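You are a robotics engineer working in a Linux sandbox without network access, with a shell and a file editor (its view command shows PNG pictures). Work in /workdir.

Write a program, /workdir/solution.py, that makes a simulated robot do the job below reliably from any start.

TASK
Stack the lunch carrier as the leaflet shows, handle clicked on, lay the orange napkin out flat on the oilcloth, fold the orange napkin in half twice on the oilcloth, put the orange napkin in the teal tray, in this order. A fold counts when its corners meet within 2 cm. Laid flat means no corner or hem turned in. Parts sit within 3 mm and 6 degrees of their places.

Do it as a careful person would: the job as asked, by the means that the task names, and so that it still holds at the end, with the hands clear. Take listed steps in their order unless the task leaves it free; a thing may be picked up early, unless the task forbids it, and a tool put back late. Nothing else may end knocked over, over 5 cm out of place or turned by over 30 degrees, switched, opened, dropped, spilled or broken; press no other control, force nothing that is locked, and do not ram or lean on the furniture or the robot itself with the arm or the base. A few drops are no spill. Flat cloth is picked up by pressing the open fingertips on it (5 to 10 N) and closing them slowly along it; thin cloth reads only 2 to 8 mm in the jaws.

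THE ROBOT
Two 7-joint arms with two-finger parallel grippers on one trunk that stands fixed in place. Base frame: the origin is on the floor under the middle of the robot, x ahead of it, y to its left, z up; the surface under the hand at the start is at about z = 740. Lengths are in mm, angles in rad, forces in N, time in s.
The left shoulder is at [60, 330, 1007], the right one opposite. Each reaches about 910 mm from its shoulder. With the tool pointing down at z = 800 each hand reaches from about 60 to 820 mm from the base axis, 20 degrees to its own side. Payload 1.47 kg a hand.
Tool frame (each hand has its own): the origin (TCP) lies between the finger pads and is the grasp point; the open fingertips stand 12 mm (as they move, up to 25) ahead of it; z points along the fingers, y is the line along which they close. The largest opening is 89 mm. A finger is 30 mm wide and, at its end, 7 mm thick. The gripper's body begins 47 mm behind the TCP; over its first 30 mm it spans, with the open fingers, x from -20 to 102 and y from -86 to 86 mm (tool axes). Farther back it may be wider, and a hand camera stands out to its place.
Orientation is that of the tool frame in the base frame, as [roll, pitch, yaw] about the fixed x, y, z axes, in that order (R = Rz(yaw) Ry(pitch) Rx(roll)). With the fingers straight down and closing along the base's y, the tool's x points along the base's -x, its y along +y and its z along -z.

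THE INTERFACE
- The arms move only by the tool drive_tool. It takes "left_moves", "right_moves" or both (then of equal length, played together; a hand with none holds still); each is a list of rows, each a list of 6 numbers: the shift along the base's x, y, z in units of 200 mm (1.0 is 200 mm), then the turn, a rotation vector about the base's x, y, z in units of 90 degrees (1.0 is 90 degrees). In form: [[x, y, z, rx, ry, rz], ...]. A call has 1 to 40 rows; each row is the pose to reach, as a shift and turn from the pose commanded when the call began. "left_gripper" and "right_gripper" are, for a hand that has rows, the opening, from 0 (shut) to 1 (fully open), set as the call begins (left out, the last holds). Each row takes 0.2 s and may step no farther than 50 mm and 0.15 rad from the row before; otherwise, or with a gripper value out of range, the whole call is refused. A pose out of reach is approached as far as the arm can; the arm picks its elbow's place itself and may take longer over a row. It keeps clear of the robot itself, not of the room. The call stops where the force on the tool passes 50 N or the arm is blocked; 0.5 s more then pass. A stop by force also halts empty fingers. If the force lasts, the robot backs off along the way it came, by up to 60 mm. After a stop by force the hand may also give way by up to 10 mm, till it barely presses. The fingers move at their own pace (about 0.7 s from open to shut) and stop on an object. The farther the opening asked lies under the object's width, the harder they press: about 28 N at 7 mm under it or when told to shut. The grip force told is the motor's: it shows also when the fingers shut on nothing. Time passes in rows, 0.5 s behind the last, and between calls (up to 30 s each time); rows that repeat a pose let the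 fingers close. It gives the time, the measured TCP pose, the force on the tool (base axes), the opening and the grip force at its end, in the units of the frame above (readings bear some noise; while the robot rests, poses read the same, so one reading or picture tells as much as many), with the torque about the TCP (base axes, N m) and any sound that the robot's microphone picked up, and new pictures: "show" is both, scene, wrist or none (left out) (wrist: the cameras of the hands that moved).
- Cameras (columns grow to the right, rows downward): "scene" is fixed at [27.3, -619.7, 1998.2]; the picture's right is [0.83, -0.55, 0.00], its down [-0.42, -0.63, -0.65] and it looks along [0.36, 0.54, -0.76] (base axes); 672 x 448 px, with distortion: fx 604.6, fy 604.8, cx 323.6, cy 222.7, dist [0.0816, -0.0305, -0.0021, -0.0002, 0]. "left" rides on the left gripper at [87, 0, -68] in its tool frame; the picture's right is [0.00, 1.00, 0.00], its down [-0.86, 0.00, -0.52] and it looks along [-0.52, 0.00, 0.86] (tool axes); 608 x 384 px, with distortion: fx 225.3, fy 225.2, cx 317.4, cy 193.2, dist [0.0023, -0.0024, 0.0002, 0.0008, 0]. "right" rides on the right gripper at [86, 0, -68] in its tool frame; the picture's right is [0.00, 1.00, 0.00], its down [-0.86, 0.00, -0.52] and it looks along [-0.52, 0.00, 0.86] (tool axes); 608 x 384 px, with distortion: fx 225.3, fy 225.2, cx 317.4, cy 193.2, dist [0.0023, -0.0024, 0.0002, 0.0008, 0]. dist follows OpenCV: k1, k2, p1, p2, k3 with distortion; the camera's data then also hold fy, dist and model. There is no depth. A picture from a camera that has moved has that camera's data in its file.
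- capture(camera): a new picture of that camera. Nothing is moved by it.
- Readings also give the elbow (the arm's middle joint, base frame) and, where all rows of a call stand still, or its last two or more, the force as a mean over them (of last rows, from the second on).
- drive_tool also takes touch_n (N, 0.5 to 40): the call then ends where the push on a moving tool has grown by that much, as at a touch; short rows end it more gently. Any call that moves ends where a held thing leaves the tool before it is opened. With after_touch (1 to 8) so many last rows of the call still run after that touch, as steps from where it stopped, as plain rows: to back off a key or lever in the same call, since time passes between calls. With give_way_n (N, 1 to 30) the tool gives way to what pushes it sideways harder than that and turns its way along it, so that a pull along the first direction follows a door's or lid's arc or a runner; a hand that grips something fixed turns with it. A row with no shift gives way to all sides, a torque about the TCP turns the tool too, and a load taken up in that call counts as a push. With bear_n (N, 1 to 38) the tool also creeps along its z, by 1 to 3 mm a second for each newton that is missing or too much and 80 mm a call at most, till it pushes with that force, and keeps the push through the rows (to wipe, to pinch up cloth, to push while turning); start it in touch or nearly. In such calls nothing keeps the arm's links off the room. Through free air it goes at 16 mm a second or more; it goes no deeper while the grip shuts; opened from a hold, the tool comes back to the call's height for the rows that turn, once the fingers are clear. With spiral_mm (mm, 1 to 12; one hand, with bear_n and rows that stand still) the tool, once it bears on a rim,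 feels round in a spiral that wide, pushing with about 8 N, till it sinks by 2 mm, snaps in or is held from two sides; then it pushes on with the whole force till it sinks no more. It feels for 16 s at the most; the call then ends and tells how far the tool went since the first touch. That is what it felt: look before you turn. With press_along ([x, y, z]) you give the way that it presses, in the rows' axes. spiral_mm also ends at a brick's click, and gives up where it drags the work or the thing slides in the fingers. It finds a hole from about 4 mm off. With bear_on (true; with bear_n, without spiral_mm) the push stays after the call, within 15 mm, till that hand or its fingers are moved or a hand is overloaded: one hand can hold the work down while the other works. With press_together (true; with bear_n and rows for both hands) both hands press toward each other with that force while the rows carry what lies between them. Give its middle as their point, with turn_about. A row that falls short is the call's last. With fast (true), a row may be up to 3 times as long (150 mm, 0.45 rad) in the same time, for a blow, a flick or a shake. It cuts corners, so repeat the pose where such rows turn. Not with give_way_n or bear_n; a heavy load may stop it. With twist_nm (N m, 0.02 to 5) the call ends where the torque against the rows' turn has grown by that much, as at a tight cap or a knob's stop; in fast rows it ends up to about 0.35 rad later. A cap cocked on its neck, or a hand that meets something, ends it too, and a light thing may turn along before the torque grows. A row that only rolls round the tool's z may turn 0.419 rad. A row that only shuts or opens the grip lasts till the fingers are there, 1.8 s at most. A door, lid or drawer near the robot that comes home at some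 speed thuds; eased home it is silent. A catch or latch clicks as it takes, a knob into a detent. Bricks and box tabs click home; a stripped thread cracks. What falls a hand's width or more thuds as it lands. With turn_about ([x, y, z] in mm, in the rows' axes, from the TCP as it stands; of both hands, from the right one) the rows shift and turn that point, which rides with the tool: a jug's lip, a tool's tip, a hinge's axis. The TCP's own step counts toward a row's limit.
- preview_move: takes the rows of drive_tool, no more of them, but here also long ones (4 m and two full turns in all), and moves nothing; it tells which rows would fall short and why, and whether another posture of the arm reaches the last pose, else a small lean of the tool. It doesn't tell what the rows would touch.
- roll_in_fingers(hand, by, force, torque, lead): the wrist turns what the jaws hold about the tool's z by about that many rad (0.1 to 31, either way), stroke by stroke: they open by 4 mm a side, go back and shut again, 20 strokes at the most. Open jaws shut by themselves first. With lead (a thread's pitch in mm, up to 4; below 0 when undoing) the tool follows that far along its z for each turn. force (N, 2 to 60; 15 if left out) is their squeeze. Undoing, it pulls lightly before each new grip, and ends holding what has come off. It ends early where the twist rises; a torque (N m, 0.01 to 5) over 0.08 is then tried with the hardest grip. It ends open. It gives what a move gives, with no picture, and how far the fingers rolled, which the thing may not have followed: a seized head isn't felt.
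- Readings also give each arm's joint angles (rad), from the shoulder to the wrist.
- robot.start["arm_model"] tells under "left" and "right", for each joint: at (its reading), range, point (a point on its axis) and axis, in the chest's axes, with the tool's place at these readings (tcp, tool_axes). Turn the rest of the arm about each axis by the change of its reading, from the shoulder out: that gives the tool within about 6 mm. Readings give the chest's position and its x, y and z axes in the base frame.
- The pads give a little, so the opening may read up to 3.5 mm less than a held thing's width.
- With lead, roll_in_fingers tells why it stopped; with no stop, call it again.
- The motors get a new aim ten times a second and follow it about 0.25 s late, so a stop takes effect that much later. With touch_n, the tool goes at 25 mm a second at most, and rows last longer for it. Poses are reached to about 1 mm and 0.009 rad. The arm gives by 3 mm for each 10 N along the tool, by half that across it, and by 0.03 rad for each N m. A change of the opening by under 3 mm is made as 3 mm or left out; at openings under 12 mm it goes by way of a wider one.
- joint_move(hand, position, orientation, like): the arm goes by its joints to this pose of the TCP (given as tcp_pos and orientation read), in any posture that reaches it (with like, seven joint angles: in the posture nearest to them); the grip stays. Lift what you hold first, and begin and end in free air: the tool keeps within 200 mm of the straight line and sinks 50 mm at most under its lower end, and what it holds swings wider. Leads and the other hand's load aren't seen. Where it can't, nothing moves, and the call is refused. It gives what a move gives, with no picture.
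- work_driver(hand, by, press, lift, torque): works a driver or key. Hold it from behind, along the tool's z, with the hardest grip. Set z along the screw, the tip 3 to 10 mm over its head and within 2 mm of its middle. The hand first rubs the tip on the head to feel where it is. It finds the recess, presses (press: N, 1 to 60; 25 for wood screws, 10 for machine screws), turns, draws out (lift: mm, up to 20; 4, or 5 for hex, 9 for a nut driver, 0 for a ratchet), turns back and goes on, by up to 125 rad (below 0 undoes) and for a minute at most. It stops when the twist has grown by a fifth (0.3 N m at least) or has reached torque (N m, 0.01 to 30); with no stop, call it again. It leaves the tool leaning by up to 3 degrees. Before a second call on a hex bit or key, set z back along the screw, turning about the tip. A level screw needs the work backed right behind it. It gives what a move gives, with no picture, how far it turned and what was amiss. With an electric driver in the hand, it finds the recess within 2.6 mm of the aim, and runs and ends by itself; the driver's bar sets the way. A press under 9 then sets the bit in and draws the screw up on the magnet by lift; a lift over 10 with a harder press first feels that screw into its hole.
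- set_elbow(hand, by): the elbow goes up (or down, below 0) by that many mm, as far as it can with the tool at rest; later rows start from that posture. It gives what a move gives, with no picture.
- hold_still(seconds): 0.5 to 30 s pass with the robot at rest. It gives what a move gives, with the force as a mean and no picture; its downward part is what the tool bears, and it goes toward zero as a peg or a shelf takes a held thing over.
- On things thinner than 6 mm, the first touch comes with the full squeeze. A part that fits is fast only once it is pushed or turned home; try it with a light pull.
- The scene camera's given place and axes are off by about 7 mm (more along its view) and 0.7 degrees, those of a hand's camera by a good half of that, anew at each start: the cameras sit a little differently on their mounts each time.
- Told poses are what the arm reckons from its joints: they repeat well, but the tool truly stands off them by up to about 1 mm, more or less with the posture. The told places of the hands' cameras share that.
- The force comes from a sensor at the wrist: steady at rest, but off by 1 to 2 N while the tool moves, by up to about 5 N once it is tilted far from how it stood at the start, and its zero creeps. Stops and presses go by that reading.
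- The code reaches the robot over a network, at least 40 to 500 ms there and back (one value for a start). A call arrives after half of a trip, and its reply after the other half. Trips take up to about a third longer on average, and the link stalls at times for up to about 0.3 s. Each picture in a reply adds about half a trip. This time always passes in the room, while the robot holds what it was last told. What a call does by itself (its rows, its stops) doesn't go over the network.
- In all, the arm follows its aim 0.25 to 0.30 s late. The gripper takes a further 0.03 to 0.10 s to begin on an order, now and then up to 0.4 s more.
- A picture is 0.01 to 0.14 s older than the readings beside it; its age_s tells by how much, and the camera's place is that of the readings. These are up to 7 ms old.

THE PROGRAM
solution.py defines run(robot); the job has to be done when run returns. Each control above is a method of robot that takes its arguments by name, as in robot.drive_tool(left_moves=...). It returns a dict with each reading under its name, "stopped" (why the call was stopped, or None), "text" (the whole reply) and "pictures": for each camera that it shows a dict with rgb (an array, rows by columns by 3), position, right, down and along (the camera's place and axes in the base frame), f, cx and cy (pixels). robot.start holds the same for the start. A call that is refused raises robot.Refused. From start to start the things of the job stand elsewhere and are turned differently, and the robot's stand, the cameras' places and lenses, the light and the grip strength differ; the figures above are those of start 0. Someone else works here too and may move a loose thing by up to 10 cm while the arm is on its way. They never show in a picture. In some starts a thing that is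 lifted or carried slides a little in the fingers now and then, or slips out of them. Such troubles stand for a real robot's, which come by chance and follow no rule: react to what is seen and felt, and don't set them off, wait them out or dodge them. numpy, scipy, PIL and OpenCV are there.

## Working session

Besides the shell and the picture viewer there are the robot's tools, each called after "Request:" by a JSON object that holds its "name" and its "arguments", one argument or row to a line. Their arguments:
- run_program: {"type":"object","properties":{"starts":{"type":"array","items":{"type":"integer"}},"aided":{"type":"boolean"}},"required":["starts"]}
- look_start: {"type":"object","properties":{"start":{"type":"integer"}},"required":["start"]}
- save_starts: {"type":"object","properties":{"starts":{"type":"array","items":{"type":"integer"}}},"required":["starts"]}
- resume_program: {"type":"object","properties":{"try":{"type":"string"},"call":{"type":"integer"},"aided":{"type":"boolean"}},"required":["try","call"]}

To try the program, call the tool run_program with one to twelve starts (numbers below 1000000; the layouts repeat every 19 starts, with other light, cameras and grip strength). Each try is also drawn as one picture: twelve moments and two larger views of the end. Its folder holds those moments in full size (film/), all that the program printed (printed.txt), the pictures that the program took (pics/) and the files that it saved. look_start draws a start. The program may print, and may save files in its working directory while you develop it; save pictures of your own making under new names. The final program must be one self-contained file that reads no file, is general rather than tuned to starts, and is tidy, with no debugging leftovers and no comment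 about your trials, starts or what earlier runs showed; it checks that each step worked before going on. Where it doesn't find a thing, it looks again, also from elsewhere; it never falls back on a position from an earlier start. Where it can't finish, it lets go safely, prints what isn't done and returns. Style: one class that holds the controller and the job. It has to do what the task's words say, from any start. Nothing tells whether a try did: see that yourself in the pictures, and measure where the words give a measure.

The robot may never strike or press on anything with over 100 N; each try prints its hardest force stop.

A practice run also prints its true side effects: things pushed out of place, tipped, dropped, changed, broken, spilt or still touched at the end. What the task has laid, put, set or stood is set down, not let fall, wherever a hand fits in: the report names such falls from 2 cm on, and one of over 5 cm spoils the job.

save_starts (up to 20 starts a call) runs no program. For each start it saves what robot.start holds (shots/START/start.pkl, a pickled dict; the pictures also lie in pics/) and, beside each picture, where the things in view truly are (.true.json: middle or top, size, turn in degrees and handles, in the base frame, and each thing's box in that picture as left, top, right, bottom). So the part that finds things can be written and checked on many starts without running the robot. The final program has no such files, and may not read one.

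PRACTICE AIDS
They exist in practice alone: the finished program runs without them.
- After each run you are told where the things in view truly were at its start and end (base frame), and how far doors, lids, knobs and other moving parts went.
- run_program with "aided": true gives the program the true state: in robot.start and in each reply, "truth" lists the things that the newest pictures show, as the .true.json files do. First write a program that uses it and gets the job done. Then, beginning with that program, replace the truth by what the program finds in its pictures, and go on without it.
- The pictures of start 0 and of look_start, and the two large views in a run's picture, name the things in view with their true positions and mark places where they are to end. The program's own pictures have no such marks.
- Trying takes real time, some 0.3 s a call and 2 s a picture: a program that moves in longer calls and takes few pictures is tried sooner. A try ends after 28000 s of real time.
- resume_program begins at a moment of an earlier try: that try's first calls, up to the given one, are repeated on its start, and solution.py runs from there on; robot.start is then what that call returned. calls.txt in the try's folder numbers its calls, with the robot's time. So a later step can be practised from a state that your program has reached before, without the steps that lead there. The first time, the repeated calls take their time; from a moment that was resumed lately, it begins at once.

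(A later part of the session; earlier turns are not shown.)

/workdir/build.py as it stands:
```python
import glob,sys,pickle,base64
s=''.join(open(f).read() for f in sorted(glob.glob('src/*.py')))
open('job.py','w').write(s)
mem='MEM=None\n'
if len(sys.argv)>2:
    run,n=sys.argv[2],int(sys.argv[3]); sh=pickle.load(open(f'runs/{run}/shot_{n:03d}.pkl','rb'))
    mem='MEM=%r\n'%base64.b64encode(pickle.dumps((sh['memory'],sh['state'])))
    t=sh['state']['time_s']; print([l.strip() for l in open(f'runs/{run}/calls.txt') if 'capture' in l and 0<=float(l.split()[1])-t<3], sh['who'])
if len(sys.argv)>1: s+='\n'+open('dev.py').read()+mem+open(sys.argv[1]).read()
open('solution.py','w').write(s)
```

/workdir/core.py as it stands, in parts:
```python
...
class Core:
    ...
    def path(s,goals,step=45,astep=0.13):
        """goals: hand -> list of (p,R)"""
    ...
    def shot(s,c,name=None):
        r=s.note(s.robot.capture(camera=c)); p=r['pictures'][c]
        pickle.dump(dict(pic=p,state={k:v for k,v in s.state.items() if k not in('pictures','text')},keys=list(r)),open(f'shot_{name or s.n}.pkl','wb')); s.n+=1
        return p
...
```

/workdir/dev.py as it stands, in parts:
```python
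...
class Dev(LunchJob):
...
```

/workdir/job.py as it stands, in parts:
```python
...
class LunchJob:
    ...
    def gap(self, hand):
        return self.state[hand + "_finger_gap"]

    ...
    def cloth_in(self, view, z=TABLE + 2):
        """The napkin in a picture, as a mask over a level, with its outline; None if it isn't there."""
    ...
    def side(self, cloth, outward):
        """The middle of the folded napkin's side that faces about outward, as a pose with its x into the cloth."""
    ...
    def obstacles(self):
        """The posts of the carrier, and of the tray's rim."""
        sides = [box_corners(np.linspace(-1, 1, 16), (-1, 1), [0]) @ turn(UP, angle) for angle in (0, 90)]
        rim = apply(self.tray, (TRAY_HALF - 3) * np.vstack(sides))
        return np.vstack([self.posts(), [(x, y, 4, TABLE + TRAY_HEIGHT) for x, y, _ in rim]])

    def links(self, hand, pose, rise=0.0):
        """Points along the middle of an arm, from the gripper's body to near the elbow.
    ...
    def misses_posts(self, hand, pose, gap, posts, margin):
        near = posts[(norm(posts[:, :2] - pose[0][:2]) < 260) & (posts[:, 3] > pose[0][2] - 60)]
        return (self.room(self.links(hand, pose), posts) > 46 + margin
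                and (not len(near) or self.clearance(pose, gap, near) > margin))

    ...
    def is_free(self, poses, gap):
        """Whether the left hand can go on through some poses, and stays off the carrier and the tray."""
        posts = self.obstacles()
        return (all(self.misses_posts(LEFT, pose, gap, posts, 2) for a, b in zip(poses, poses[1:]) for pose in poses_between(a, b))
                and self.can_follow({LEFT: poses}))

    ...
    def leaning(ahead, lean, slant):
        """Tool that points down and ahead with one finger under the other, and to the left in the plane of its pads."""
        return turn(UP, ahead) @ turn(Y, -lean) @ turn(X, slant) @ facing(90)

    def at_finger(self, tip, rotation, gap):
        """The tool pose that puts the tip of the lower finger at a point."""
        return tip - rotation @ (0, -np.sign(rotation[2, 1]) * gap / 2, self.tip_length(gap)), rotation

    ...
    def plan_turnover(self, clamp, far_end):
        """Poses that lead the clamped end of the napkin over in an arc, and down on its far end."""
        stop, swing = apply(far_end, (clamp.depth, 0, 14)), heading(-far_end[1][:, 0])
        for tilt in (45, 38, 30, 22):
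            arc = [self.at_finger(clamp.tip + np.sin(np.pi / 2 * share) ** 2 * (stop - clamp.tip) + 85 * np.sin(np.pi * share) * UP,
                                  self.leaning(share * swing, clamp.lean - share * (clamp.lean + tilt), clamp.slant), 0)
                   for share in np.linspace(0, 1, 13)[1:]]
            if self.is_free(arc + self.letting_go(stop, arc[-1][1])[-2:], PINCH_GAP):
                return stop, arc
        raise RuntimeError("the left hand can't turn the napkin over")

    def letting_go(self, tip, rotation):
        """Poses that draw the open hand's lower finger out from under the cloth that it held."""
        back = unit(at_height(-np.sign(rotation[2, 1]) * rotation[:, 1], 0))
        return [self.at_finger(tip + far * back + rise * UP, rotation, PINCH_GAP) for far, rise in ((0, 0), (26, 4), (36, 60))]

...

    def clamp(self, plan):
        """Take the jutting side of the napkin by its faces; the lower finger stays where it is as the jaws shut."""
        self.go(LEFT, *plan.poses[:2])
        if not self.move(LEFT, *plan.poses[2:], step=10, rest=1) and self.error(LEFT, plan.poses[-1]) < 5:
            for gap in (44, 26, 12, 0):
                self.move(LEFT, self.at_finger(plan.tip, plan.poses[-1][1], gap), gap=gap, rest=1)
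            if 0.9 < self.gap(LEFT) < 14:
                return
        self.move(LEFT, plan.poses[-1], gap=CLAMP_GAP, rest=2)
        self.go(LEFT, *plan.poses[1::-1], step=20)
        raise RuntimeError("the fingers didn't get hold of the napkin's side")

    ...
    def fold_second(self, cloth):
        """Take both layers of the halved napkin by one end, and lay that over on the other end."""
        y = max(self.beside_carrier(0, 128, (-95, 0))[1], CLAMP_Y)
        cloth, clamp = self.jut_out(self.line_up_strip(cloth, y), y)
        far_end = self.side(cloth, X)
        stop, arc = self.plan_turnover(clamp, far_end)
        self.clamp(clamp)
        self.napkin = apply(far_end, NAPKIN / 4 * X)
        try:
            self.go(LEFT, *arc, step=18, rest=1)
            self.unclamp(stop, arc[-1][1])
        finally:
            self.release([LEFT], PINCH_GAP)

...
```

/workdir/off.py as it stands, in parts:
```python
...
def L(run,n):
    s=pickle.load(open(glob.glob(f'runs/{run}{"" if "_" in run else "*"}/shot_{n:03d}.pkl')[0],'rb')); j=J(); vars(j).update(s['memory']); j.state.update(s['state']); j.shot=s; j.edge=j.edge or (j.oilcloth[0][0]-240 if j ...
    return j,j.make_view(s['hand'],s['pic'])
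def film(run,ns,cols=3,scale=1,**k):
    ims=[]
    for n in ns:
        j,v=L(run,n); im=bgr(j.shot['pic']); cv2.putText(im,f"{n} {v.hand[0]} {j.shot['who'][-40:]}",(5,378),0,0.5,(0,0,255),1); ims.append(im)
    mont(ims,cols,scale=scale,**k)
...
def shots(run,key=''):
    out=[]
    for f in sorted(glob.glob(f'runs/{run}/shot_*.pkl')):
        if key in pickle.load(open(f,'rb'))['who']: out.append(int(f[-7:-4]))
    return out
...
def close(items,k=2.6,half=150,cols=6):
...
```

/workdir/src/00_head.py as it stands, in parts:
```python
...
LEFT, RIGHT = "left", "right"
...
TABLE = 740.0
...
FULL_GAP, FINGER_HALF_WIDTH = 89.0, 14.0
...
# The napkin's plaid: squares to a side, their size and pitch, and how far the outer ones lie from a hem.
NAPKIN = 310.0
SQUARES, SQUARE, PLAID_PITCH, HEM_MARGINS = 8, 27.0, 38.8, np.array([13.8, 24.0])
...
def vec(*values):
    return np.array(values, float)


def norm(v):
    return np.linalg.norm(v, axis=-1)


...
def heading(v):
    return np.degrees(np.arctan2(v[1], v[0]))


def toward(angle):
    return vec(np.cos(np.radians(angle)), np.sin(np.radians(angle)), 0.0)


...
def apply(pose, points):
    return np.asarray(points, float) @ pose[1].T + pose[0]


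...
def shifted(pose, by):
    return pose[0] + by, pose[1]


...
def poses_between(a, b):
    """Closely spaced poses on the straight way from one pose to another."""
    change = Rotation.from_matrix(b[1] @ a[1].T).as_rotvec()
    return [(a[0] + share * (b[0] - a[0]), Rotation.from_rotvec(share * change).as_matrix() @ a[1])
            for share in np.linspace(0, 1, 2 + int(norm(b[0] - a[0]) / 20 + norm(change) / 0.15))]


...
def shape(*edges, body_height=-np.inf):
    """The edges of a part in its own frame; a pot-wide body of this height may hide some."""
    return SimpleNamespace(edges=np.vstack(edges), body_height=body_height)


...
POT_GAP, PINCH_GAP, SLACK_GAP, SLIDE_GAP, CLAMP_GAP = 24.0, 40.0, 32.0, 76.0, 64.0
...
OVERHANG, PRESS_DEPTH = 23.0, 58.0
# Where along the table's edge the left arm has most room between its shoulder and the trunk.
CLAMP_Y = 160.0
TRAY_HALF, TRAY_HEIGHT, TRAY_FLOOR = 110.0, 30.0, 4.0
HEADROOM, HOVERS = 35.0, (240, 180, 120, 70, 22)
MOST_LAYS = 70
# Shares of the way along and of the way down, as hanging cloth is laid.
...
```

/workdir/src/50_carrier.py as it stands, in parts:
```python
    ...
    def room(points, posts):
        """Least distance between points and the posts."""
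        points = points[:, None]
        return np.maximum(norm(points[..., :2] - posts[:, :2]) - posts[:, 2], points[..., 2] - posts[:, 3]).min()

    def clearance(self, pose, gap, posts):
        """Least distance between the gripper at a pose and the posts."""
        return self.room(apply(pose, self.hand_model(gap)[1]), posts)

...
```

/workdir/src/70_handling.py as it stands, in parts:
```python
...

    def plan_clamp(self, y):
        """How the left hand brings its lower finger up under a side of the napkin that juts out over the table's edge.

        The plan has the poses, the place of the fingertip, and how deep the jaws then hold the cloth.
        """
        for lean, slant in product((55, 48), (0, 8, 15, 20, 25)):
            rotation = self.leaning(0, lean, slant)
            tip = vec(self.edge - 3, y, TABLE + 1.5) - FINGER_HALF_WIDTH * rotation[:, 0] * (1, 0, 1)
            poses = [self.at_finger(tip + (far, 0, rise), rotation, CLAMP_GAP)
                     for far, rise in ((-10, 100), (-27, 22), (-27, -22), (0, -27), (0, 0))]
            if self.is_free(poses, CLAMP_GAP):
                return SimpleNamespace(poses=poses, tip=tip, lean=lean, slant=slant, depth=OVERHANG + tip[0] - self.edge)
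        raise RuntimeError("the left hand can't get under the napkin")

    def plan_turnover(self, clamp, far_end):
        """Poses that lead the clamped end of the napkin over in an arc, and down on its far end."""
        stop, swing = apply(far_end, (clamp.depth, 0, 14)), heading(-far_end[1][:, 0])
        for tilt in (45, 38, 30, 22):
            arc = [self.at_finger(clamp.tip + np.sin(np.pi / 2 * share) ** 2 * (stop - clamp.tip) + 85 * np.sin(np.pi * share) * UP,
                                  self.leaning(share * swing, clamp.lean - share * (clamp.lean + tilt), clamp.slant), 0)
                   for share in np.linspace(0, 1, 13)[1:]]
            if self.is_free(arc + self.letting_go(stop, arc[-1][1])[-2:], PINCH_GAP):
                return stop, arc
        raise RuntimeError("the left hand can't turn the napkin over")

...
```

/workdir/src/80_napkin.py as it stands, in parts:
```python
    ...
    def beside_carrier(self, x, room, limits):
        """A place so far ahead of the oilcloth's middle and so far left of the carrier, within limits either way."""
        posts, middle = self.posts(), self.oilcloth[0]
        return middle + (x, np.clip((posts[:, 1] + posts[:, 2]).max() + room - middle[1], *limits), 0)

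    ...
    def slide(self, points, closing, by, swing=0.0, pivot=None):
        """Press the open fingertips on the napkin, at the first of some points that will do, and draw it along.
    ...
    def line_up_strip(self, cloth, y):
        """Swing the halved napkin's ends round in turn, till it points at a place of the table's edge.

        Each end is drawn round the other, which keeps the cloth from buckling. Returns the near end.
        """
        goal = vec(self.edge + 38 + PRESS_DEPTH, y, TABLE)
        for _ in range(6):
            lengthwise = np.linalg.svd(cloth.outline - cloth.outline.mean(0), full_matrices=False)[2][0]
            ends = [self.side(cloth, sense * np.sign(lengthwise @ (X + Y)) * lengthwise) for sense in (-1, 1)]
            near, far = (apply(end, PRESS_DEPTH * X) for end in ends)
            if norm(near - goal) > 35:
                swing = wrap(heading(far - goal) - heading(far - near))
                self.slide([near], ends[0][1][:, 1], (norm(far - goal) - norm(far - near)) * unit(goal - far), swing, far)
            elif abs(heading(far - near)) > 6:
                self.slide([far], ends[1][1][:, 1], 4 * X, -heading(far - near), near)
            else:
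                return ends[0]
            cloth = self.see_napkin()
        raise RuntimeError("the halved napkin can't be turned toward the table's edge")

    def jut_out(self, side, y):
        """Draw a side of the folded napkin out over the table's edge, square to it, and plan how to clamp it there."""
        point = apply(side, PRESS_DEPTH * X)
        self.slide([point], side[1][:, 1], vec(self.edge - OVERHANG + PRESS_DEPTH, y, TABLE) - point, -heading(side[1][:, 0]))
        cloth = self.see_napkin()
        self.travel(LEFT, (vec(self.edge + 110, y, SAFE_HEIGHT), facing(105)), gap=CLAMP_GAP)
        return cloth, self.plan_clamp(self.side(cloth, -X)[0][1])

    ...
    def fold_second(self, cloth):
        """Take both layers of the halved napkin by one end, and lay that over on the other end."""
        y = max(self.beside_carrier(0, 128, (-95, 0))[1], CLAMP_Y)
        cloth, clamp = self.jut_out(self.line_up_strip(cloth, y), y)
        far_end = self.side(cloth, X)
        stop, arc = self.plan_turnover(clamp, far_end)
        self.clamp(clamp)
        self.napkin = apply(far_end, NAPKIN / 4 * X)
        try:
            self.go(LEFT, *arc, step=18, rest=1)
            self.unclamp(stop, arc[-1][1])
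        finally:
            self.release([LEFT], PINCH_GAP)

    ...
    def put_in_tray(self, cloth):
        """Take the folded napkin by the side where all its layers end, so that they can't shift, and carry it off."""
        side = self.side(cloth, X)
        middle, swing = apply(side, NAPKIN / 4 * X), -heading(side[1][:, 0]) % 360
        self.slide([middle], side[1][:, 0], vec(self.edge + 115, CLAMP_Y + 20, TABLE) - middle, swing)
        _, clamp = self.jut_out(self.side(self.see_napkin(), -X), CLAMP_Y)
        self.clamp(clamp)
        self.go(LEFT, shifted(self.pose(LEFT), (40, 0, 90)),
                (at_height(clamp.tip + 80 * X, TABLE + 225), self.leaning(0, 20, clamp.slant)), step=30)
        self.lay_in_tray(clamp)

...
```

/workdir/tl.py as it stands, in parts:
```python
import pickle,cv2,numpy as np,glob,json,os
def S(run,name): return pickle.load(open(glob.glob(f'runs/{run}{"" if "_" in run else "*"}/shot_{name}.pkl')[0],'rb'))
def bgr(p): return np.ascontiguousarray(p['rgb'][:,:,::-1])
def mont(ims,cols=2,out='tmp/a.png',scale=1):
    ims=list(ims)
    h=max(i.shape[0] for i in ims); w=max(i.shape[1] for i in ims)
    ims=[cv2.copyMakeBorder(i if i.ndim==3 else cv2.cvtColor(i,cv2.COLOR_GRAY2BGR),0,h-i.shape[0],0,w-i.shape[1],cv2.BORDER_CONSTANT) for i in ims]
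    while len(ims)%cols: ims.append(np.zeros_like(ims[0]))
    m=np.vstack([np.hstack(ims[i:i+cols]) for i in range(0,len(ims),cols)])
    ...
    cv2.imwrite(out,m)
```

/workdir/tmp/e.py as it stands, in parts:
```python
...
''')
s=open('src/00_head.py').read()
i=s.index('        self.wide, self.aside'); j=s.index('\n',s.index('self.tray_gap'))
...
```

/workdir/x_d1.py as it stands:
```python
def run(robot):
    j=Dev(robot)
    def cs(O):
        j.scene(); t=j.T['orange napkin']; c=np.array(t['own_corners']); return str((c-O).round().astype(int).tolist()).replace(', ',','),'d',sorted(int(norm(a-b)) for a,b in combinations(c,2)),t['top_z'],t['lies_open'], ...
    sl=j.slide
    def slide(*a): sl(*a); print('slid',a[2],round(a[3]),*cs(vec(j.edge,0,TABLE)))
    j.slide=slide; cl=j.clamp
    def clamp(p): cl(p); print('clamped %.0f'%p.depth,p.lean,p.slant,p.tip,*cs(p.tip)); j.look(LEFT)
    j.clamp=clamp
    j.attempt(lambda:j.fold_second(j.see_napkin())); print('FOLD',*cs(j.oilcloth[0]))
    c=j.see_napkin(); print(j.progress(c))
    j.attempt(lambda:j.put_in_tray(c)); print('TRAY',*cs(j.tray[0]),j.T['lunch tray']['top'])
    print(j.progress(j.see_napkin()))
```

```bash
cd /workdir && W=260 ./lg 072_start59 615 630 | grep -v "^\[6[0-9]*\] rub" | tail; python - <<'EOF'
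import sys; sys.path.insert(0,'/workdir')
from off import *
j,v=L('072_start59',3); c=j.cloth_in(v); far=j.side(c,X); print(far[0],j.side(c,-X)[0])
posts=j.obstacles(); print(j.posts())
for slant in (15,25):
  for tilt in (45,30,15):
    R=j.leaning(0,-tilt,slant); stop=apply(far,(18,0,14))
    for pose in j.letting_go(stop,R):
        near=posts[(norm(posts[:, :2]-pose[0][:2])<260)&(posts[:,3]>pose[0][2]-60)]
        print(slant,tilt,pose[0],'links',round(j.room(j.links(LEFT,pose),posts)),[round(j.room(p[None],posts)) for p in j.links(LEFT,pose)],'hand',round(j.clearance(pose,40,near)))
EOF
grep -n "def posts" -A32 src/50_carrier.py
```

```text
[618] release/follow_steps l 10 [331.6 248.5 1004.2] F [-0.4 0.3 0.1] gap 80.5
[620] look_at/travel l 5 [335.4 244.4 1099. ] F [-0.3 0.1 0.1] gap 0.0
[620] LOOK 003 left see_napkin/look_down/look_at
[624] jut_out/travel l 15 [407.6 248.8 1004.1] F [-0.2 0.4 0.4] gap 64.5
[624] preview False slide left hand would fall short: row 7, 8, 9, 10, 11, 12, 13, 14, 15 (row 7: joint 4 at its end (1 is at the shoulder); short by 14.0 mm and 0.087 rad; no clear posture reaches the last pose from here; it does with the tool turned by [0.0,
[624] preview False slide left hand would fall short: row 7, 8, 9, 10, 11, 12, 13, 14 (row 7: joint 4 at its end (1 is at the shoulder); short by 8.0 mm and 0.052 rad; no clear posture reaches the last pose from here; it does with the tool turned by [0.035, -0
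[624] preview False slide left hand would fall short: row 8, 9, 10, 11, 12, 13, 14 (row 8: joint 4 at its end (1 is at the shoulder); short by 16.0 mm and 0.087 rad; another posture of the arm reaches the last pose)
[624] TROUBLE the left hand can't turn the napkin over
[629] look_at/travel l 15 [349.5 247.4 1098.9] F [0.1 0.2 0.2] gap 0.0
[629] LOOK 004 left see_napkin/look_down/look_at
[590.5  243.17 740.  ] [294.05 247.68 740.  ]
[[562.15  37.57  55.5  898.  ]
 [482.2   40.29  10.   785.  ]
 [564.46 105.53   3.   931.  ]
 [564.46 105.53  15.   882.  ]
 [559.84 -30.39   3.   931.  ]
 [559.84 -30.39  15.   882.  ]
 [559.84 -30.39  12.   947.  ]
 [560.42 -13.4   12.   947.  ]
 [560.99   3.59  12.   947.  ]
 [561.57  20.58  12.   947.  ]
 [562.15  37.57  12.   947.  ]
 [562.73  54.56  12.   947.  ]
 [563.31  71.55  12.   947.  ]
 [563.88  88.54  12.   947.  ]
 [564.46 105.53  12.   947.  ]
 [482.2   40.29  24.   900.  ]]
15 45 [574.68 237.41 784.46] links 52 [131, 152, 171, 131, 108, 92, 89, 102, 126, 153, 186, 101, 60, 52, 52] hand 9
15 45 [600.68 237.41 788.46] links 55 [152, 174, 192, 153, 127, 105, 93, 96, 113, 135, 166, 106, 85, 55, 55] hand 28
15 45 [610.68 237.41 844.46] links 99 [160, 182, 201, 164, 134, 113, 110, 106, 108, 131, 161, 137, 107, 103, 99] hand 37
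15 30 [566.72 237.41 783.98] links 70 [104, 112, 124, 85, 82, 88, 111, 141, 172, 199, 226, 74, 72, 70, 86] hand 2
15 30 [592.72 237.41 787.98] links 71 [122, 133, 147, 101, 86, 84, 99, 124, 152, 186, 211, 77, 75, 73, 71] hand 16
15 30 [602.72 237.41 843.98] links 115 [130, 142, 154, 143, 138, 132, 127, 122, 146, 176, 204, 132, 126, 120, 115] hand 24
15 15 [559.15 237.41 781.46] links 74 [83, 80, 76, 88, 96, 127, 159, 187, 214, 245, 278, 76, 74, 115, 121] hand -4
15 15 [585.15 237.41 785.46] links 77 [95, 92, 95, 92, 89, 110, 142, 174, 199, 228, 259, 80, 77, 90, 119] hand 6
15 15 [595.15 237.41 841.46] links 100 [100, 102, 125, 147, 141, 135, 133, 167, 192, 219, 249, 135, 128, 121, 117] hand 14
25 45 [573.67 233.49 783.45] links 32 [109, 123, 137, 98, 72, 50, 51, 71, 103, 136, 165, 79, 41, 32, 32] hand -4
25 45 [599.67 233.49 787.45] links 34 [131, 144, 161, 113, 95, 66, 54, 60, 85, 118, 151, 82, 67, 34, 34] hand 13
25 45 [609.67 233.49 843.45] links 77 [140, 153, 170, 138, 104, 102, 99, 96, 93, 109, 145, 122, 83, 80, 77] hand 21
25 30 [566.01 233.49 782.75] links 50 [80, 87, 92, 71, 70, 69, 83, 119, 148, 175, 206, 51, 51, 50, 82] hand -12
25 30 [592.01 233.49 786.75] links 52 [100, 109, 113, 74, 73, 72, 71, 99, 135, 161, 190, 55, 54, 52, 56] hand 5
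25 30 [602.01 233.49 842.75] links 94 [109, 116, 139, 129, 125, 120, 116, 111, 126, 155, 181, 108, 103, 98, 94] hand 13
25 15 [558.79 233.49 780.09] links 48 [56, 48, 49, 75, 74, 102, 130, 158, 190, 224, 259, 54, 68, 99, 99] hand -13
25 15 [584.79 233.49 784.09] links 56 [70, 68, 70, 79, 78, 82, 119, 145, 173, 205, 239, 58, 56, 84, 100] hand -4
25 15 [594.79 233.49 840.09] links 77 [80, 77, 109, 134, 129, 123, 118, 147, 165, 196, 229, 112, 106, 100, 111] hand 5
3:    def posts(self, without=None):
4-        """What stands on the table, as rows of x, y, radius and top of upright cylinders."""
5-        rows = []
6-        for name, pose in self.parts.items():
7-            if name == CARRIER:
8-                top = POT_HEIGHT + TIER * (self.tiers() - 1)
9-                own = [(0, 0, POT_RADIUS, top + 8 * (LID in self.stack)), (0, SOCKET_OFFSET, 10, SOCKET_HEIGHT)]
10-                own += [(x, 0, *size) for x in (ROD_OFFSET, -ROD_OFFSET) for size in ((3, ROD_HEIGHT), (15, top - 8))]
11-                own += [(x, 0, 12, HANDLE_FOOT + 30) for x in range(-68, 69, 17)] * (HANDLE in self.stack)
12-                own += [(0, SOCKET_OFFSET, 24, 160)] * (SPOON in self.stack)
13-            elif name in (RED, YELLOW):
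14-                own = [(x, 0, 14, 46) for x in (ROD_OFFSET, -ROD_OFFSET)]
15-                own += [(0, 0, POT_RADIUS, POT_HEIGHT)] * (name != without)
16-            else:
17-                continue
18-            rows += [(*apply(pose, (x, y, 0))[:2], radius, TABLE + top) for x, y, radius, top in own]
19-        return np.array(rows)
20-
21-    @staticmethod
22-    def room(points, posts):
23-        """Least distance between points and the posts."""
24-        points = points[:, None]
25-        return np.maximum(norm(points[..., :2] - posts[:, :2]) - posts[:, 2], points[..., 2] - posts[:, 3]).min()
26-
27-    def clearance(self, pose, gap, posts):
28-        """Least distance between the gripper at a pose and the posts."""
29-        return self.room(apply(pose, self.hand_model(gap)[1]), posts)
30-
31-    def ease(self, hand, pose):
32-        """How comfortably an arm takes a pose; below zero it can't."""
33-        return min(self.spare_reach(hand, pose) / 2, (self.spare_twist(hand, pose) - 10) / 2)
34-
35-    def clear_for(self, hand):
```

```bash
cd /workdir && python - <<'EOF'
def rep(f,a,b):
    s=open(f).read(); assert s.count(a)==1,(f,a,s.count(a)); open(f,'w').write(s.replace(a,b))
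f='src/70_handling.py'
rep(f,'def plan_clamp(self, y):','def plan_clamp(self, y, ahead):')
rep(f,'''self.leaning(0, lean, slant)
            tip = vec(self.edge - 3, y, TABLE + 1.5) - FINGER_HALF_WIDTH * rotation[:, 0] * (1, 0, 1)''','''self.leaning(ahead, lean, slant)
            back = FINGER_HALF_WIDTH * rotation[0, 0] + 3
            tip = vec(self.edge - back, y - back * np.tan(np.radians(ahead)), TABLE + 1.5 - FINGER_HALF_WIDTH * rotation[2, 0])''')
rep(f,'return SimpleNamespace(poses=poses, tip=tip, lean=lean, slant=slant, depth=OVERHANG + tip[0] - self.edge)','return SimpleNamespace(poses=poses, tip=tip, ahead=ahead, lean=lean, slant=slant, depth=OVERHANG - back)')
rep(f,'heading(-far_end[1][:, 0])\n','heading(-far_end[1][:, 0]) - clamp.ahead\n')
rep(f,'self.leaning(share * swing,','self.leaning(clamp.ahead + share * swing,')
f='src/80_napkin.py'
rep(f,'goal = vec(self.edge + 38 + PRESS_DEPTH, y, TABLE)','goal = vec(self.edge, y, TABLE) + (40 + PRESS_DEPTH) * toward(STRIP_HEADING)')
rep(f,'''abs(heading(far - near)) > 6:
                self.slide([far], ends[1][1][:, 1], 4 * X, -heading(far - near), near)''','''abs(heading(far - near) - STRIP_HEADING) > 6:
                self.slide([far], ends[1][1][:, 1], 4 * X, STRIP_HEADING - heading(far - near), near)''')
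rep(f,'''    def jut_out(self, side, y):
        """Draw a side of the folded napkin out over the table's edge, square to it, and plan how to clamp it there."""
        point = apply(side, PRESS_DEPTH * X)
        self.slide([point], side[1][:, 1], vec(self.edge - OVERHANG + PRESS_DEPTH, y, TABLE) - point, -heading(side[1][:, 0]))
''','''    def jut_out(self, side, y, ahead):
        """Draw a side of the folded napkin out over the table's edge, and plan how to clamp it there."""
        point, goal = apply(side, PRESS_DEPTH * X), vec(self.edge, y, TABLE) + (PRESS_DEPTH - OVERHANG) * toward(ahead)
        self.slide([point], side[1][:, 1], goal - point, ahead - heading(side[1][:, 0]))
''')
rep(f,'''        return cloth, self.plan_clamp(self.side(cloth, -X)[0][1])''','''        middle = self.side(cloth, -X)[0]
        return cloth, self.plan_clamp(middle[1] + (self.edge - middle[0]) * np.tan(np.radians(ahead)), ahead)''')
rep(f,'''max(self.beside_carrier(0, 128, (-95, 0))[1], CLAMP_Y)
        cloth, clamp = self.jut_out(self.line_up_strip(cloth, y), y)''','''max(self.beside_carrier(0, 72, (-128, 0))[1], CLAMP_Y)
        cloth, clamp = self.jut_out(self.line_up_strip(cloth, y), y, STRIP_HEADING)''')
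rep(f,'-X), CLAMP_Y)','-X), CLAMP_Y, 0)')
rep('src/00_head.py','CLAMP_Y = 160.0\n','CLAMP_Y = 160.0\n# The halved napkin points this much to the left, away from the carrier, as it is folded again.\nSTRIP_HEADING = 9.0\n')
rep('x_d1.py','j=Dev(robot)','j=Dev(robot); j.loud=True')
EOF
python build.py x_d1.py 067_start59 53
```

```text
['354 560.8 s capture'] see_napkin/look_down/look_at
```

Request:
{"name": "resume_program", "arguments": {
  "try": "067_start59",
  "call": 354,
  "aided": true
}}

```text
start 59: the program ran to its end; ended at 736 s after 102 calls; force stops 0; side effects: none; picture: runs/073_start59/film.png
truly, at the start (base frame, mm): lunch carrier middle [544.0, 35.0, 835.0], turned -94.0 degrees; red lunch pot middle [380.0, 101.0, 767.0], turned -84.0 degrees; yellow lunch pot middle [699.0, 38.0, 767.0], turned -87.0 degrees; carrier lid middle [480.0, -123.0, 754.0], turned -91.0 degrees; lunch spoon middle [637.0, -163.0, 746.0], turned 90.0 degrees; carrier handle middle [698.0, -118.0, 755.0], turned 1.0 degrees; orange napkin middle [401.0, 645.0, 765.0], its own corners [[435.0, 631.0, 740.0], [373.0, 534.0, 741.0], [441.0, 580.0, 765.0], [362.0, 763.0, 744.0]], 18% lying open; oilcloth top [540.0, 320.0, 740.0], turned -90.0 degrees; lunch tray top [690.0, 640.0, 744.0], turned -90.0 degrees; white stave middle [568.0, -423.0, 814.0], turned -90.0 degrees; blue stave middle [568.0, -345.0, 814.0], turned -90.0 degrees; red stave middle [614.0, -423.0, 814.0], turned -90.0 degrees; white stave middle [614.0, -345.0, 814.0], turned -90.0 degrees; red stave middle [568.0, -267.0, 814.0], turned -90.0 degrees; tension hoop middle [444.0, -333.0, 748.0], turned -60.0 degrees; blue stave middle [660.0, -423.0, 814.0], turned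 -90.0 degrees
truly, at the end (base frame, mm): lunch carrier middle [545.0, 35.0, 835.0], turned -92.0 degrees; red lunch pot middle [561.0, 36.0, 815.0], turned -92.0 degrees; yellow lunch pot middle [562.0, 36.0, 863.0], turned -92.0 degrees; carrier lid middle [562.0, 37.0, 898.0], turned 18.0 degrees; lunch spoon middle [482.0, 38.0, 819.0], turned -92.0 degrees; carrier handle middle [562.0, 35.0, 932.0], turned 88.0 degrees; orange napkin middle [674.0, 636.0, 752.0], its own corners [[611.0, 577.0, 757.0], [614.0, 545.0, 745.0], [602.0, 543.0, 751.0], [611.0, 596.0, 753.0]], 27% lying open; oilcloth top [540.0, 320.0, 740.0], turned -90.0 degrees; lunch tray top [690.0, 640.0, 744.0], turned -90.0 degrees; white stave middle [568.0, -423.0, 814.0], turned -90.0 degrees; blue stave middle [568.0, -345.0, 814.0], turned -90.0 degrees; tension hoop middle [444.0, -333.0, 748.0], turned -60.0 degrees; drum base middle [544.0, -595.0, 840.0], turned -90.0 degrees; white stave middle [614.0, -345.0, 814.0], turned -90.0 degrees; red stave middle [568.0, -267.0, 814.0], turned -90.0 degrees; red stave middle [660.0, -345.0, 814.0], turned -90.0 degrees
slid [-26.2 -52.6   0. ] -25 [[143,469,9],[3,192,5],[6,188,1],[143,469,1]] d [6, 8, 310, 310, 312, 312] 749.0 0.51 79.9
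slid [4. 0. 0.] -55 [[339,323,9],[33,269,5],[32,264,1],[340,323,1]] d [6, 8, 310, 311, 312, 313] 749.0 0.51 80.5
slid [-70.  -7.   0.] -4 [[276,307,9],[-22,266,-20],[-18,262,-26],[276,308,1]] d [8, 8, 298, 299, 301, 302] 749.0 0.5 79.9
Trouble the left hand can't turn the napkin over
FOLD [[35,-14,9],[-263,-55,-20],[-259,-59,-26],[35,-13,1]] d [8, 8, 298, 299, 301, 302] 749.0 0.5 64.5
0
slid [-96.8 -43.3   0. ] 171 [[34,116,7],[64,56,5],[56,46,1],[33,115,1]] d [6, 13, 66, 67, 72, 73] 776.0 0.3 79.9
slid [-59.3  -6.3   0. ] 14 [[-13,106,4],[25,46,5],[21,35,1],[-13,106,-2]] d [6, 12, 71, 71, 78, 78] 776.0 0.34 79.7
clamped 18 55 8 [293.8 175.1 742.6] [[-9,-68,6],[29,-129,2],[25,-140,-2],[-10,-67,-1]] d [7, 12, 71, 73, 80, 80] 776.0 0.34 2.4
TRAY [[-76,-64,17],[-73,-96,5],[-85,-98,11],[-76,-45,13]] d [13, 19, 34, 35, 51, 53] 783.0 0.27 44.0 [690.0, 640.0, 744.0]
0
```

```bash
cd /workdir && W=300 ./lg 073_start59 620 628 | grep -v "^\[6[0-9]*\] rub" | tail; python - <<'EOF'
import sys; sys.path.insert(0,'/workdir')
from off import *
j,v=L('073_start59',3); c=j.cloth_in(v); far=j.side(c,X); print(far[0],heading(far[1][:,0]),j.side(c,-X)[0])
posts=j.obstacles()
for slant in (0,8,15):
  for tilt in (45,30):
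    R=j.leaning(heading(-far[1][:,0]),-tilt,slant); stop=apply(far,(18,0,14))
    for pose in [j.at_finger(stop+(-30,0,50),R,0)]+j.letting_go(stop,R)[:2]:
        near=posts[(norm(posts[:, :2]-pose[0][:2])<260)&(posts[:,3]>pose[0][2]-60)]
        print(slant,tilt,pose[0],'links',round(j.room(j.links(LEFT,pose),posts)),'hand',round(j.clearance(pose,40,near)))
EOF
```

```text
[623] slide/slide l 14 [333.5 197.4 758.3] F [1.5 1.2 5.1] gap 76.4 {'bear_n': 4, 'press_along': [0, 0, -1]}
[624] release/follow_steps l 2 [332.7 197.5 757.4] F [0. 0.3 1.4] gap 79.9
[627] release/follow_steps l 10 [332.3 197.5 1004. ] F [-0.3 0.3 0.1] gap 79.9
[587.06 235.19 740.  ] -171.1299705505371 [290.23 189.28 740.  ]
0 45 [556.23 235.06 821.15] links 111 hand 28
0 45 [572.   232.84 785.03] links 110 hand 39
0 45 [597.68 236.85 789.03] links 113 hand 63
0 30 [551.26 234.28 825.01] links 127 hand 16
0 30 [563.97 231.58 784.69] links 95 hand 21
0 30 [589.66 235.59 788.69] links 99 hand 44
8 45 [556.58 231.7  820.99] links 99 hand 14
8 45 [572.35 229.53 784.87] links 77 hand 25
8 45 [598.03 233.54 788.87] links 80 hand 51
8 30 [551.67 230.93 824.8 ] links 115 hand 5
8 30 [564.36 228.28 784.49] links 86 hand 10
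8 30 [590.05 232.29 788.49] links 87 hand 34
15 45 [556.62 228.76 820.57] links 90 hand 2
15 45 [572.38 226.64 784.46] links 61 hand 14
15 45 [598.07 230.65 788.46] links 63 hand 40
15 30 [551.82 228.02 824.29] links 100 hand -4
15 30 [564.52 225.41 783.98] links 77 hand 1
15 30 [590.21 229.42 787.98] links 78 hand 26
```

```bash
cd /workdir && W=300 ./lg 073_start59 628 634 | grep -v "^\[6[0-9]*\] rub" | tail; python - <<'EOF'
import sys; sys.path.insert(0,'/workdir')
from off import *
j,v=L('073_start59',3); c=j.cloth_in(v); far=j.side(c,X)
posts=j.obstacles()
j.can_follow=lambda *a:True
def free(poses,gap):
    for a,b in zip(poses,poses[1:]):
        for pose in poses_between(a,b):
            if not j.misses_posts(LEFT,pose,gap,posts,2):
                near=posts[(norm(posts[:, :2]-pose[0][:2])<260)&(posts[:,3]>pose[0][2]-60)]
                print('hit',pose[0],pose[1][:,2],round(j.room(j.links(LEFT,pose),posts)),round(j.clearance(pose,gap,near))); return False
    return True
j.is_free=free
for slant in (0,8,15):
    cl=j.plan_clamp(191,9); cl.slant=slant
    try: j.plan_turnover(cl,far); print(slant,'ok')
    except RuntimeError as e: print(slant,e)
EOF
```

```text
[629] look_at/travel l 6 [333.2 207.8 1098.4] F [-0.4 0.4 0.1] gap 0.0
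[629] LOOK 003 left see_napkin/look_down/look_at
[633] jut_out/travel l 15 [408. 193.2 1003.6] F [-0.2 0.3 0.5] gap 64.5
[633] preview False slide left hand would fall short: row 10, 11, 12, 13, 14 (row 10: the arm would meet the robot's body; short by 39.0 mm and 0.0 rad; another posture of the arm reaches the last pose)
[633] TROUBLE the left hand can't turn the napkin over
0 ok
hit [505.72 219.29 848.01] [-0.22  0.11 -0.97] 89 0
hit [514.4  220.62 844.06] [-0.18  0.11 -0.98] 89 -4
hit [522.63 221.87 840.18] [-0.13  0.12 -0.98] 89 -5
hit [520.25 221.5  840.33] [-0.03  0.14 -0.99] 91 -1
8 the left hand can't turn the napkin over
hit [506.05 216.41 847.44] [-0.23  0.23 -0.95] 69 -2
hit [514.75 217.74 843.47] [-0.2   0.23 -0.95] 68 -6
hit [512.53 217.39 843.75] [-0.11  0.25 -0.96] 71 1
hit [520.69 218.63 839.74] [-0.05  0.25 -0.97] 71 -5
15 the left hand can't turn the napkin over
```

```bash
cd /workdir && cat > rp.py <<'EOF'
def rep(f,a,b):
    f=f if '/' in f or f.endswith('.py') else __import__('glob').glob(f'src/{f}*')[0]
    s=open(f).read(); assert s.count(a)==1,(f,a,s.count(a)); open(f,'w').write(s.replace(a,b))
def sub(f,a,b,new):
    f=f if '/' in f or f.endswith('.py') else __import__('glob').glob(f'src/{f}*')[0]
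    s=open(f).read(); i=s.index(a); k=s.index(b,i) if b else len(s); open(f,'w').write(s[:i]+new+s[k:])
EOF
python - <<'EOF'
from rp import *
rep('80','self.beside_carrier(0, 72, (-128, 0))','self.beside_carrier(0, 88, (-125, 0))')
rep('70','if self.is_free(arc + self.letting_go(stop, arc[-1][1])[-2:], PINCH_GAP):','if self.is_free(arc, 0) and self.is_free(self.letting_go(stop, arc[-1][1]), PINCH_GAP):')
EOF
python - <<'EOF'
import sys; sys.path.insert(0,'/workdir')
from off import *
j,v=L('073_start59',3); c=j.cloth_in(v); far=j.side(c,X); far=shifted(far,16*Y)
posts=j.obstacles()
j.can_follow=lambda *a:True
for slant in (0,8,15,20):
    cl=j.plan_clamp(207,9); cl.slant=slant
    try: j.plan_turnover(cl,far); print(slant,'ok')
    except RuntimeError as e: print(slant,e)
EOF
python build.py x_d1.py 067_start59 53
```

```text
0 ok
8 ok
15 the left hand can't turn the napkin over
20 the left hand can't turn the napkin over
['354 560.8 s capture'] see_napkin/look_down/look_at
```

Request:
{"name": "resume_program", "arguments": {
  "try": "067_start59",
  "call": 354,
  "aided": true
}}

```text
start 59: the program ran to its end; ended at 756 s after 118 calls; force stops 0; side effects: none; picture: runs/074_start59/film.png
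truly, at the start (base frame, mm): lunch carrier middle [544.0, 35.0, 835.0], turned -94.0 degrees; red lunch pot middle [380.0, 101.0, 767.0], turned -84.0 degrees; yellow lunch pot middle [699.0, 38.0, 767.0], turned -87.0 degrees; carrier lid middle [480.0, -123.0, 754.0], turned -91.0 degrees; lunch spoon middle [637.0, -163.0, 746.0], turned 90.0 degrees; carrier handle middle [698.0, -118.0, 755.0], turned 1.0 degrees; orange napkin middle [401.0, 645.0, 765.0], its own corners [[435.0, 631.0, 740.0], [373.0, 534.0, 741.0], [441.0, 580.0, 765.0], [362.0, 763.0, 744.0]], 18% lying open; oilcloth top [540.0, 320.0, 740.0], turned -90.0 degrees; lunch tray top [690.0, 640.0, 744.0], turned -90.0 degrees; white stave middle [568.0, -423.0, 814.0], turned -90.0 degrees; blue stave middle [568.0, -345.0, 814.0], turned -90.0 degrees; red stave middle [614.0, -423.0, 814.0], turned -90.0 degrees; white stave middle [614.0, -345.0, 814.0], turned -90.0 degrees; red stave middle [568.0, -267.0, 814.0], turned -90.0 degrees; tension hoop middle [444.0, -333.0, 748.0], turned -60.0 degrees; blue stave middle [660.0, -423.0, 814.0], turned -90.0 degrees
truly, at the end (base frame, mm): lunch carrier middle [545.0, 35.0, 835.0], turned -92.0 degrees; red lunch pot middle [561.0, 36.0, 815.0], turned -92.0 degrees; yellow lunch pot middle [562.0, 36.0, 863.0], turned -92.0 degrees; carrier lid middle [562.0, 37.0, 898.0], turned 18.0 degrees; lunch spoon middle [482.0, 38.0, 819.0], turned -92.0 degrees; carrier handle middle [562.0, 35.0, 932.0], turned 88.0 degrees; orange napkin middle [687.0, 637.0, 747.0], its own corners [[617.0, 567.0, 746.0], [605.0, 566.0, 750.0], [610.0, 568.0, 758.0], [617.0, 567.0, 745.0]], 26% lying open; oilcloth top [540.0, 320.0, 740.0], turned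 -90.0 degrees; lunch tray top [690.0, 640.0, 744.0], turned -90.0 degrees; white stave middle [568.0, -423.0, 814.0], turned -90.0 degrees; blue stave middle [568.0, -345.0, 814.0], turned -90.0 degrees; tension hoop middle [444.0, -333.0, 748.0], turned -60.0 degrees; drum base middle [544.0, -595.0, 840.0], turned -90.0 degrees; white stave middle [614.0, -345.0, 814.0], turned -90.0 degrees; red stave middle [568.0, -267.0, 814.0], turned -90.0 degrees; red stave middle [660.0, -345.0, 814.0], turned -90.0 degrees
slid [-21.1 -39.3   0. ] -26 [[151,483,9],[5,210,5],[8,206,1],[151,484,1]] d [6, 8, 309, 310, 311, 312] 749.0 0.51 80.5
slid [4. 0. 0.] -54 [[343,339,9],[36,283,5],[35,278,1],[343,339,1]] d [6, 8, 312, 312, 313, 314] 749.0 0.51 79.9
slid [-73.4  -5.7   0. ] -5 [[277,320,9],[-22,281,-20],[-18,277,-25],[277,321,1]] d [7, 8, 299, 300, 302, 302] 749.0 0.5 80.5
clamped 16 55 8 [291.6 205.2 742.6] [[283,115,6],[-23,71,-10],[-25,68,-15],[283,116,-2]] d [6, 8, 309, 309, 311, 312] 756.0 0.5 2.7
FOLD [[35,0,1],[49,-1,6],[44,-3,13],[34,0,1]] d [1, 8, 14, 15, 15, 15] 757.0 0.26 44.0
3
slid [-105.6  -56.4    0. ] 171 [[45,106,1],[32,107,5],[38,108,13],[46,104,1]] d [2, 10, 13, 14, 14, 14] 757.0 0.26 80.5
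slid [-57.2 -20.6   0. ] 1 [[-7,85,1],[-21,85,4],[-16,87,12],[-6,84,1]] d [1, 9, 14, 14, 15, 15] 757.0 0.26 79.7
clamped 18 55 8 [293.8 160.7 742.6] [[-5,-77,-2],[-17,-76,7],[-12,-76,13],[-4,-77,-2]] d [1, 7, 15, 15, 16, 17] 757.0 0.25 4.1
TRAY [[-70,-74,6],[-82,-75,10],[-77,-73,18],[-70,-74,5]] d [1, 9, 12, 13, 13, 14] 762.0 0.26 44.3 [690.0, 640.0, 744.0]
4
```

```bash
cd /workdir && python -c "
from off import *
r='074_start59'
print([(n,L(r,n)[0].shot['who'][-20:]) for n in shots(r)])
close([(r,n) for n in shots(r,'see_napkin')][3:],k=2.9,half=125,cols=5)
a=cv2.imread('tmp/a.png'); film(r,shots(r,'clamp'),3); b=cv2.imread('tmp/a.png'); w=max(a.shape[1],b.shape[1])
cv2.imwrite('tmp/a.png',np.vstack([np.pad(x,((0,0),(0,w-x.shape[1]),(0,0))) for x in (a,b)]))
"
```

```text
[(0, 'in/look_down/look_at'), (1, 'in/look_down/look_at'), (2, 'in/look_down/look_at'), (3, 'in/look_down/look_at'), (4, 'a>/fold_second/clamp'), (5, 'in/look_down/look_at'), (6, 'in/look_down/look_at'), (7, 'in/look_down/look_at'), (8, 'a>/put_in_tray/clamp'), (9, '_in_tray/lay_in_tray'), (10, 'in/look_down/look_at')]
```

View /workdir/tmp/a.png

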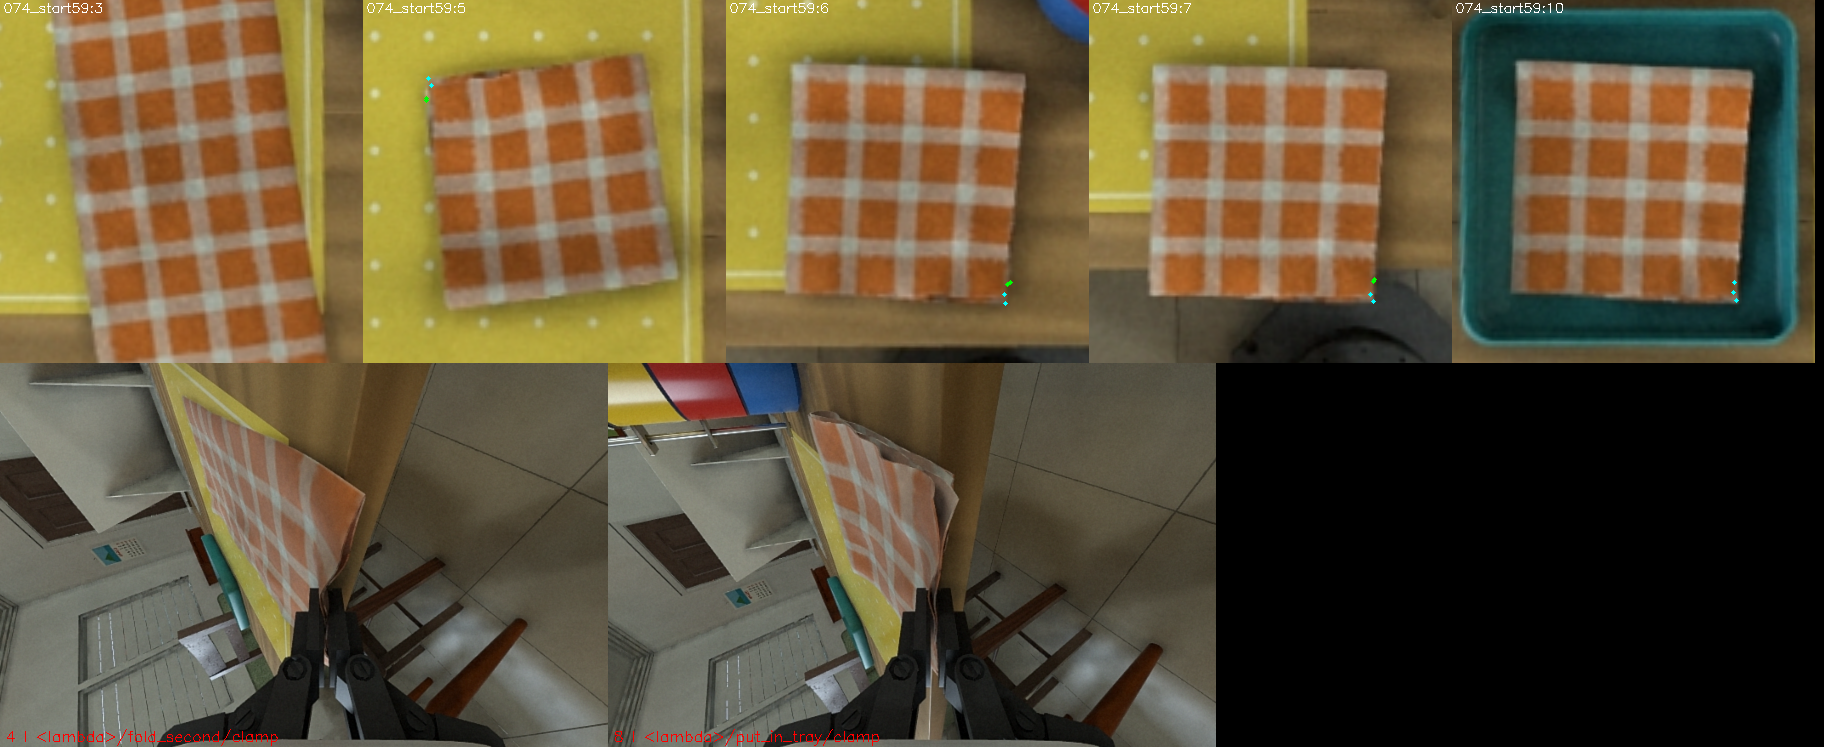

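```bash
cd /workdir && python - <<'EOF'
from rp import *
rep('70','clamp.tip + np.sin(np.pi / 2 * share) ** 2 * (stop - clamp.tip) + 85','clamp.tip + share * (stop - clamp.tip) + 85')
rep('80','''    def clamp(self, plan):''','''    def clamp(self, plan, layers):''')
rep('80','if 0.9 < self.gap(LEFT) < 14:','if (layers - 0.6) * PLY < self.gap(LEFT) < 14:')
rep('80','''        self.clamp(clamp)
        self.napkin''','''        self.clamp(clamp, 2)
        self.napkin''')
rep('80','''        self.clamp(clamp)
        self.go''','''        self.clamp(clamp, 4)
        self.go''')
rep('00','NAPKIN = 310.0','NAPKIN, PLY = 310.0, 1.05')
rep('x_d1.py','def clamp(p): cl(p);','def clamp(p,n): cl(p,n);')
EOF
python build.py x_d1.py 067_start59 53
cat > t23.py <<'EOF'
from off import *
import sys
rows=[]
for d in sorted(glob.glob('runs/04[6-9]*')+glob.glob('runs/06[0-7]*')):
    r=d[5:]
    for f in sorted(glob.glob(d+'/shot_*.pkl')):
        s=pickle.load(open(f,'rb'))
        t={t['name']:t for t in s.get('truth') or []}.get('orange napkin')
        if 'see_napkin' not in s['who'] or not t: continue
        c=np.array(t['own_corners']); dd=sorted(norm(a-b) for a,b in combinations(c,2))
        if dd[1]<45 and dd[2]>270 and t['lies_open']>0.42: rows.append((r,int(f[-7:-4])))
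pickle.dump(rows,open('tmp/halves.pkl','wb')); print(len(rows),rows)
EOF
python t23.py | cut -c1-1500
```

```text
['354 560.8 s capture'] see_napkin/look_down/look_at
79 [('048_start38', 55), ('048_start39', 60), ('048_start40', 51), ('048_start41', 45), ('048_start43', 50), ('048_start43', 62), ('048_start44', 50), ('048_start44', 66), ('048_start46', 44), ('048_start46', 45), ('048_start46', 46), ('048_start46', 47), ('048_start46', 50), ('048_start46', 51), ('048_start46', 52), ('048_start46', 53), ('048_start46', 54), ('048_start46', 55), ('048_start46', 70), ('048_start46', 71), ('048_start46', 72), ('048_start46', 73), ('048_start47', 44), ('048_start48', 52), ('048_start49', 57), ('049_start41', 0), ('060_start41', 0), ('061_start41', 0), ('064_start41', 1), ('065_start41', 1), ('066_start41', 1), ('067_start51', 67), ('067_start51', 68), ('067_start51', 69), ('067_start51', 70), ('067_start53', 53), ('067_start53', 54), ('067_start54', 55), ('067_start54', 56), ('067_start54', 57), ('067_start54', 58), ('067_start54', 59), ('067_start54', 60), ('067_start54', 61), ('067_start54', 62), ('067_start54', 74), ('067_start54', 75), ('067_start56', 60), ('067_start56', 61), ('067_start56', 62), ('067_start57', 58), ('067_start57', 59), ('067_start57', 60), ('067_start57', 61), ('067_start57', 62), ('067_start57', 63), ('067_start57', 77), ('067_start57', 78), ('067_start57', 79), ('067_start57', 80), ('067_start57', 81), ('067_start57', 82), ('067_start58', 49), ('067_start58', 50), ('067_start58', 76), ('067_start58', 77), ('067_start58', 78), ('067_start58', 79), ('067_start58', 82), ('067_start59', 53), ('067_start59', 68), ('067_start
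```

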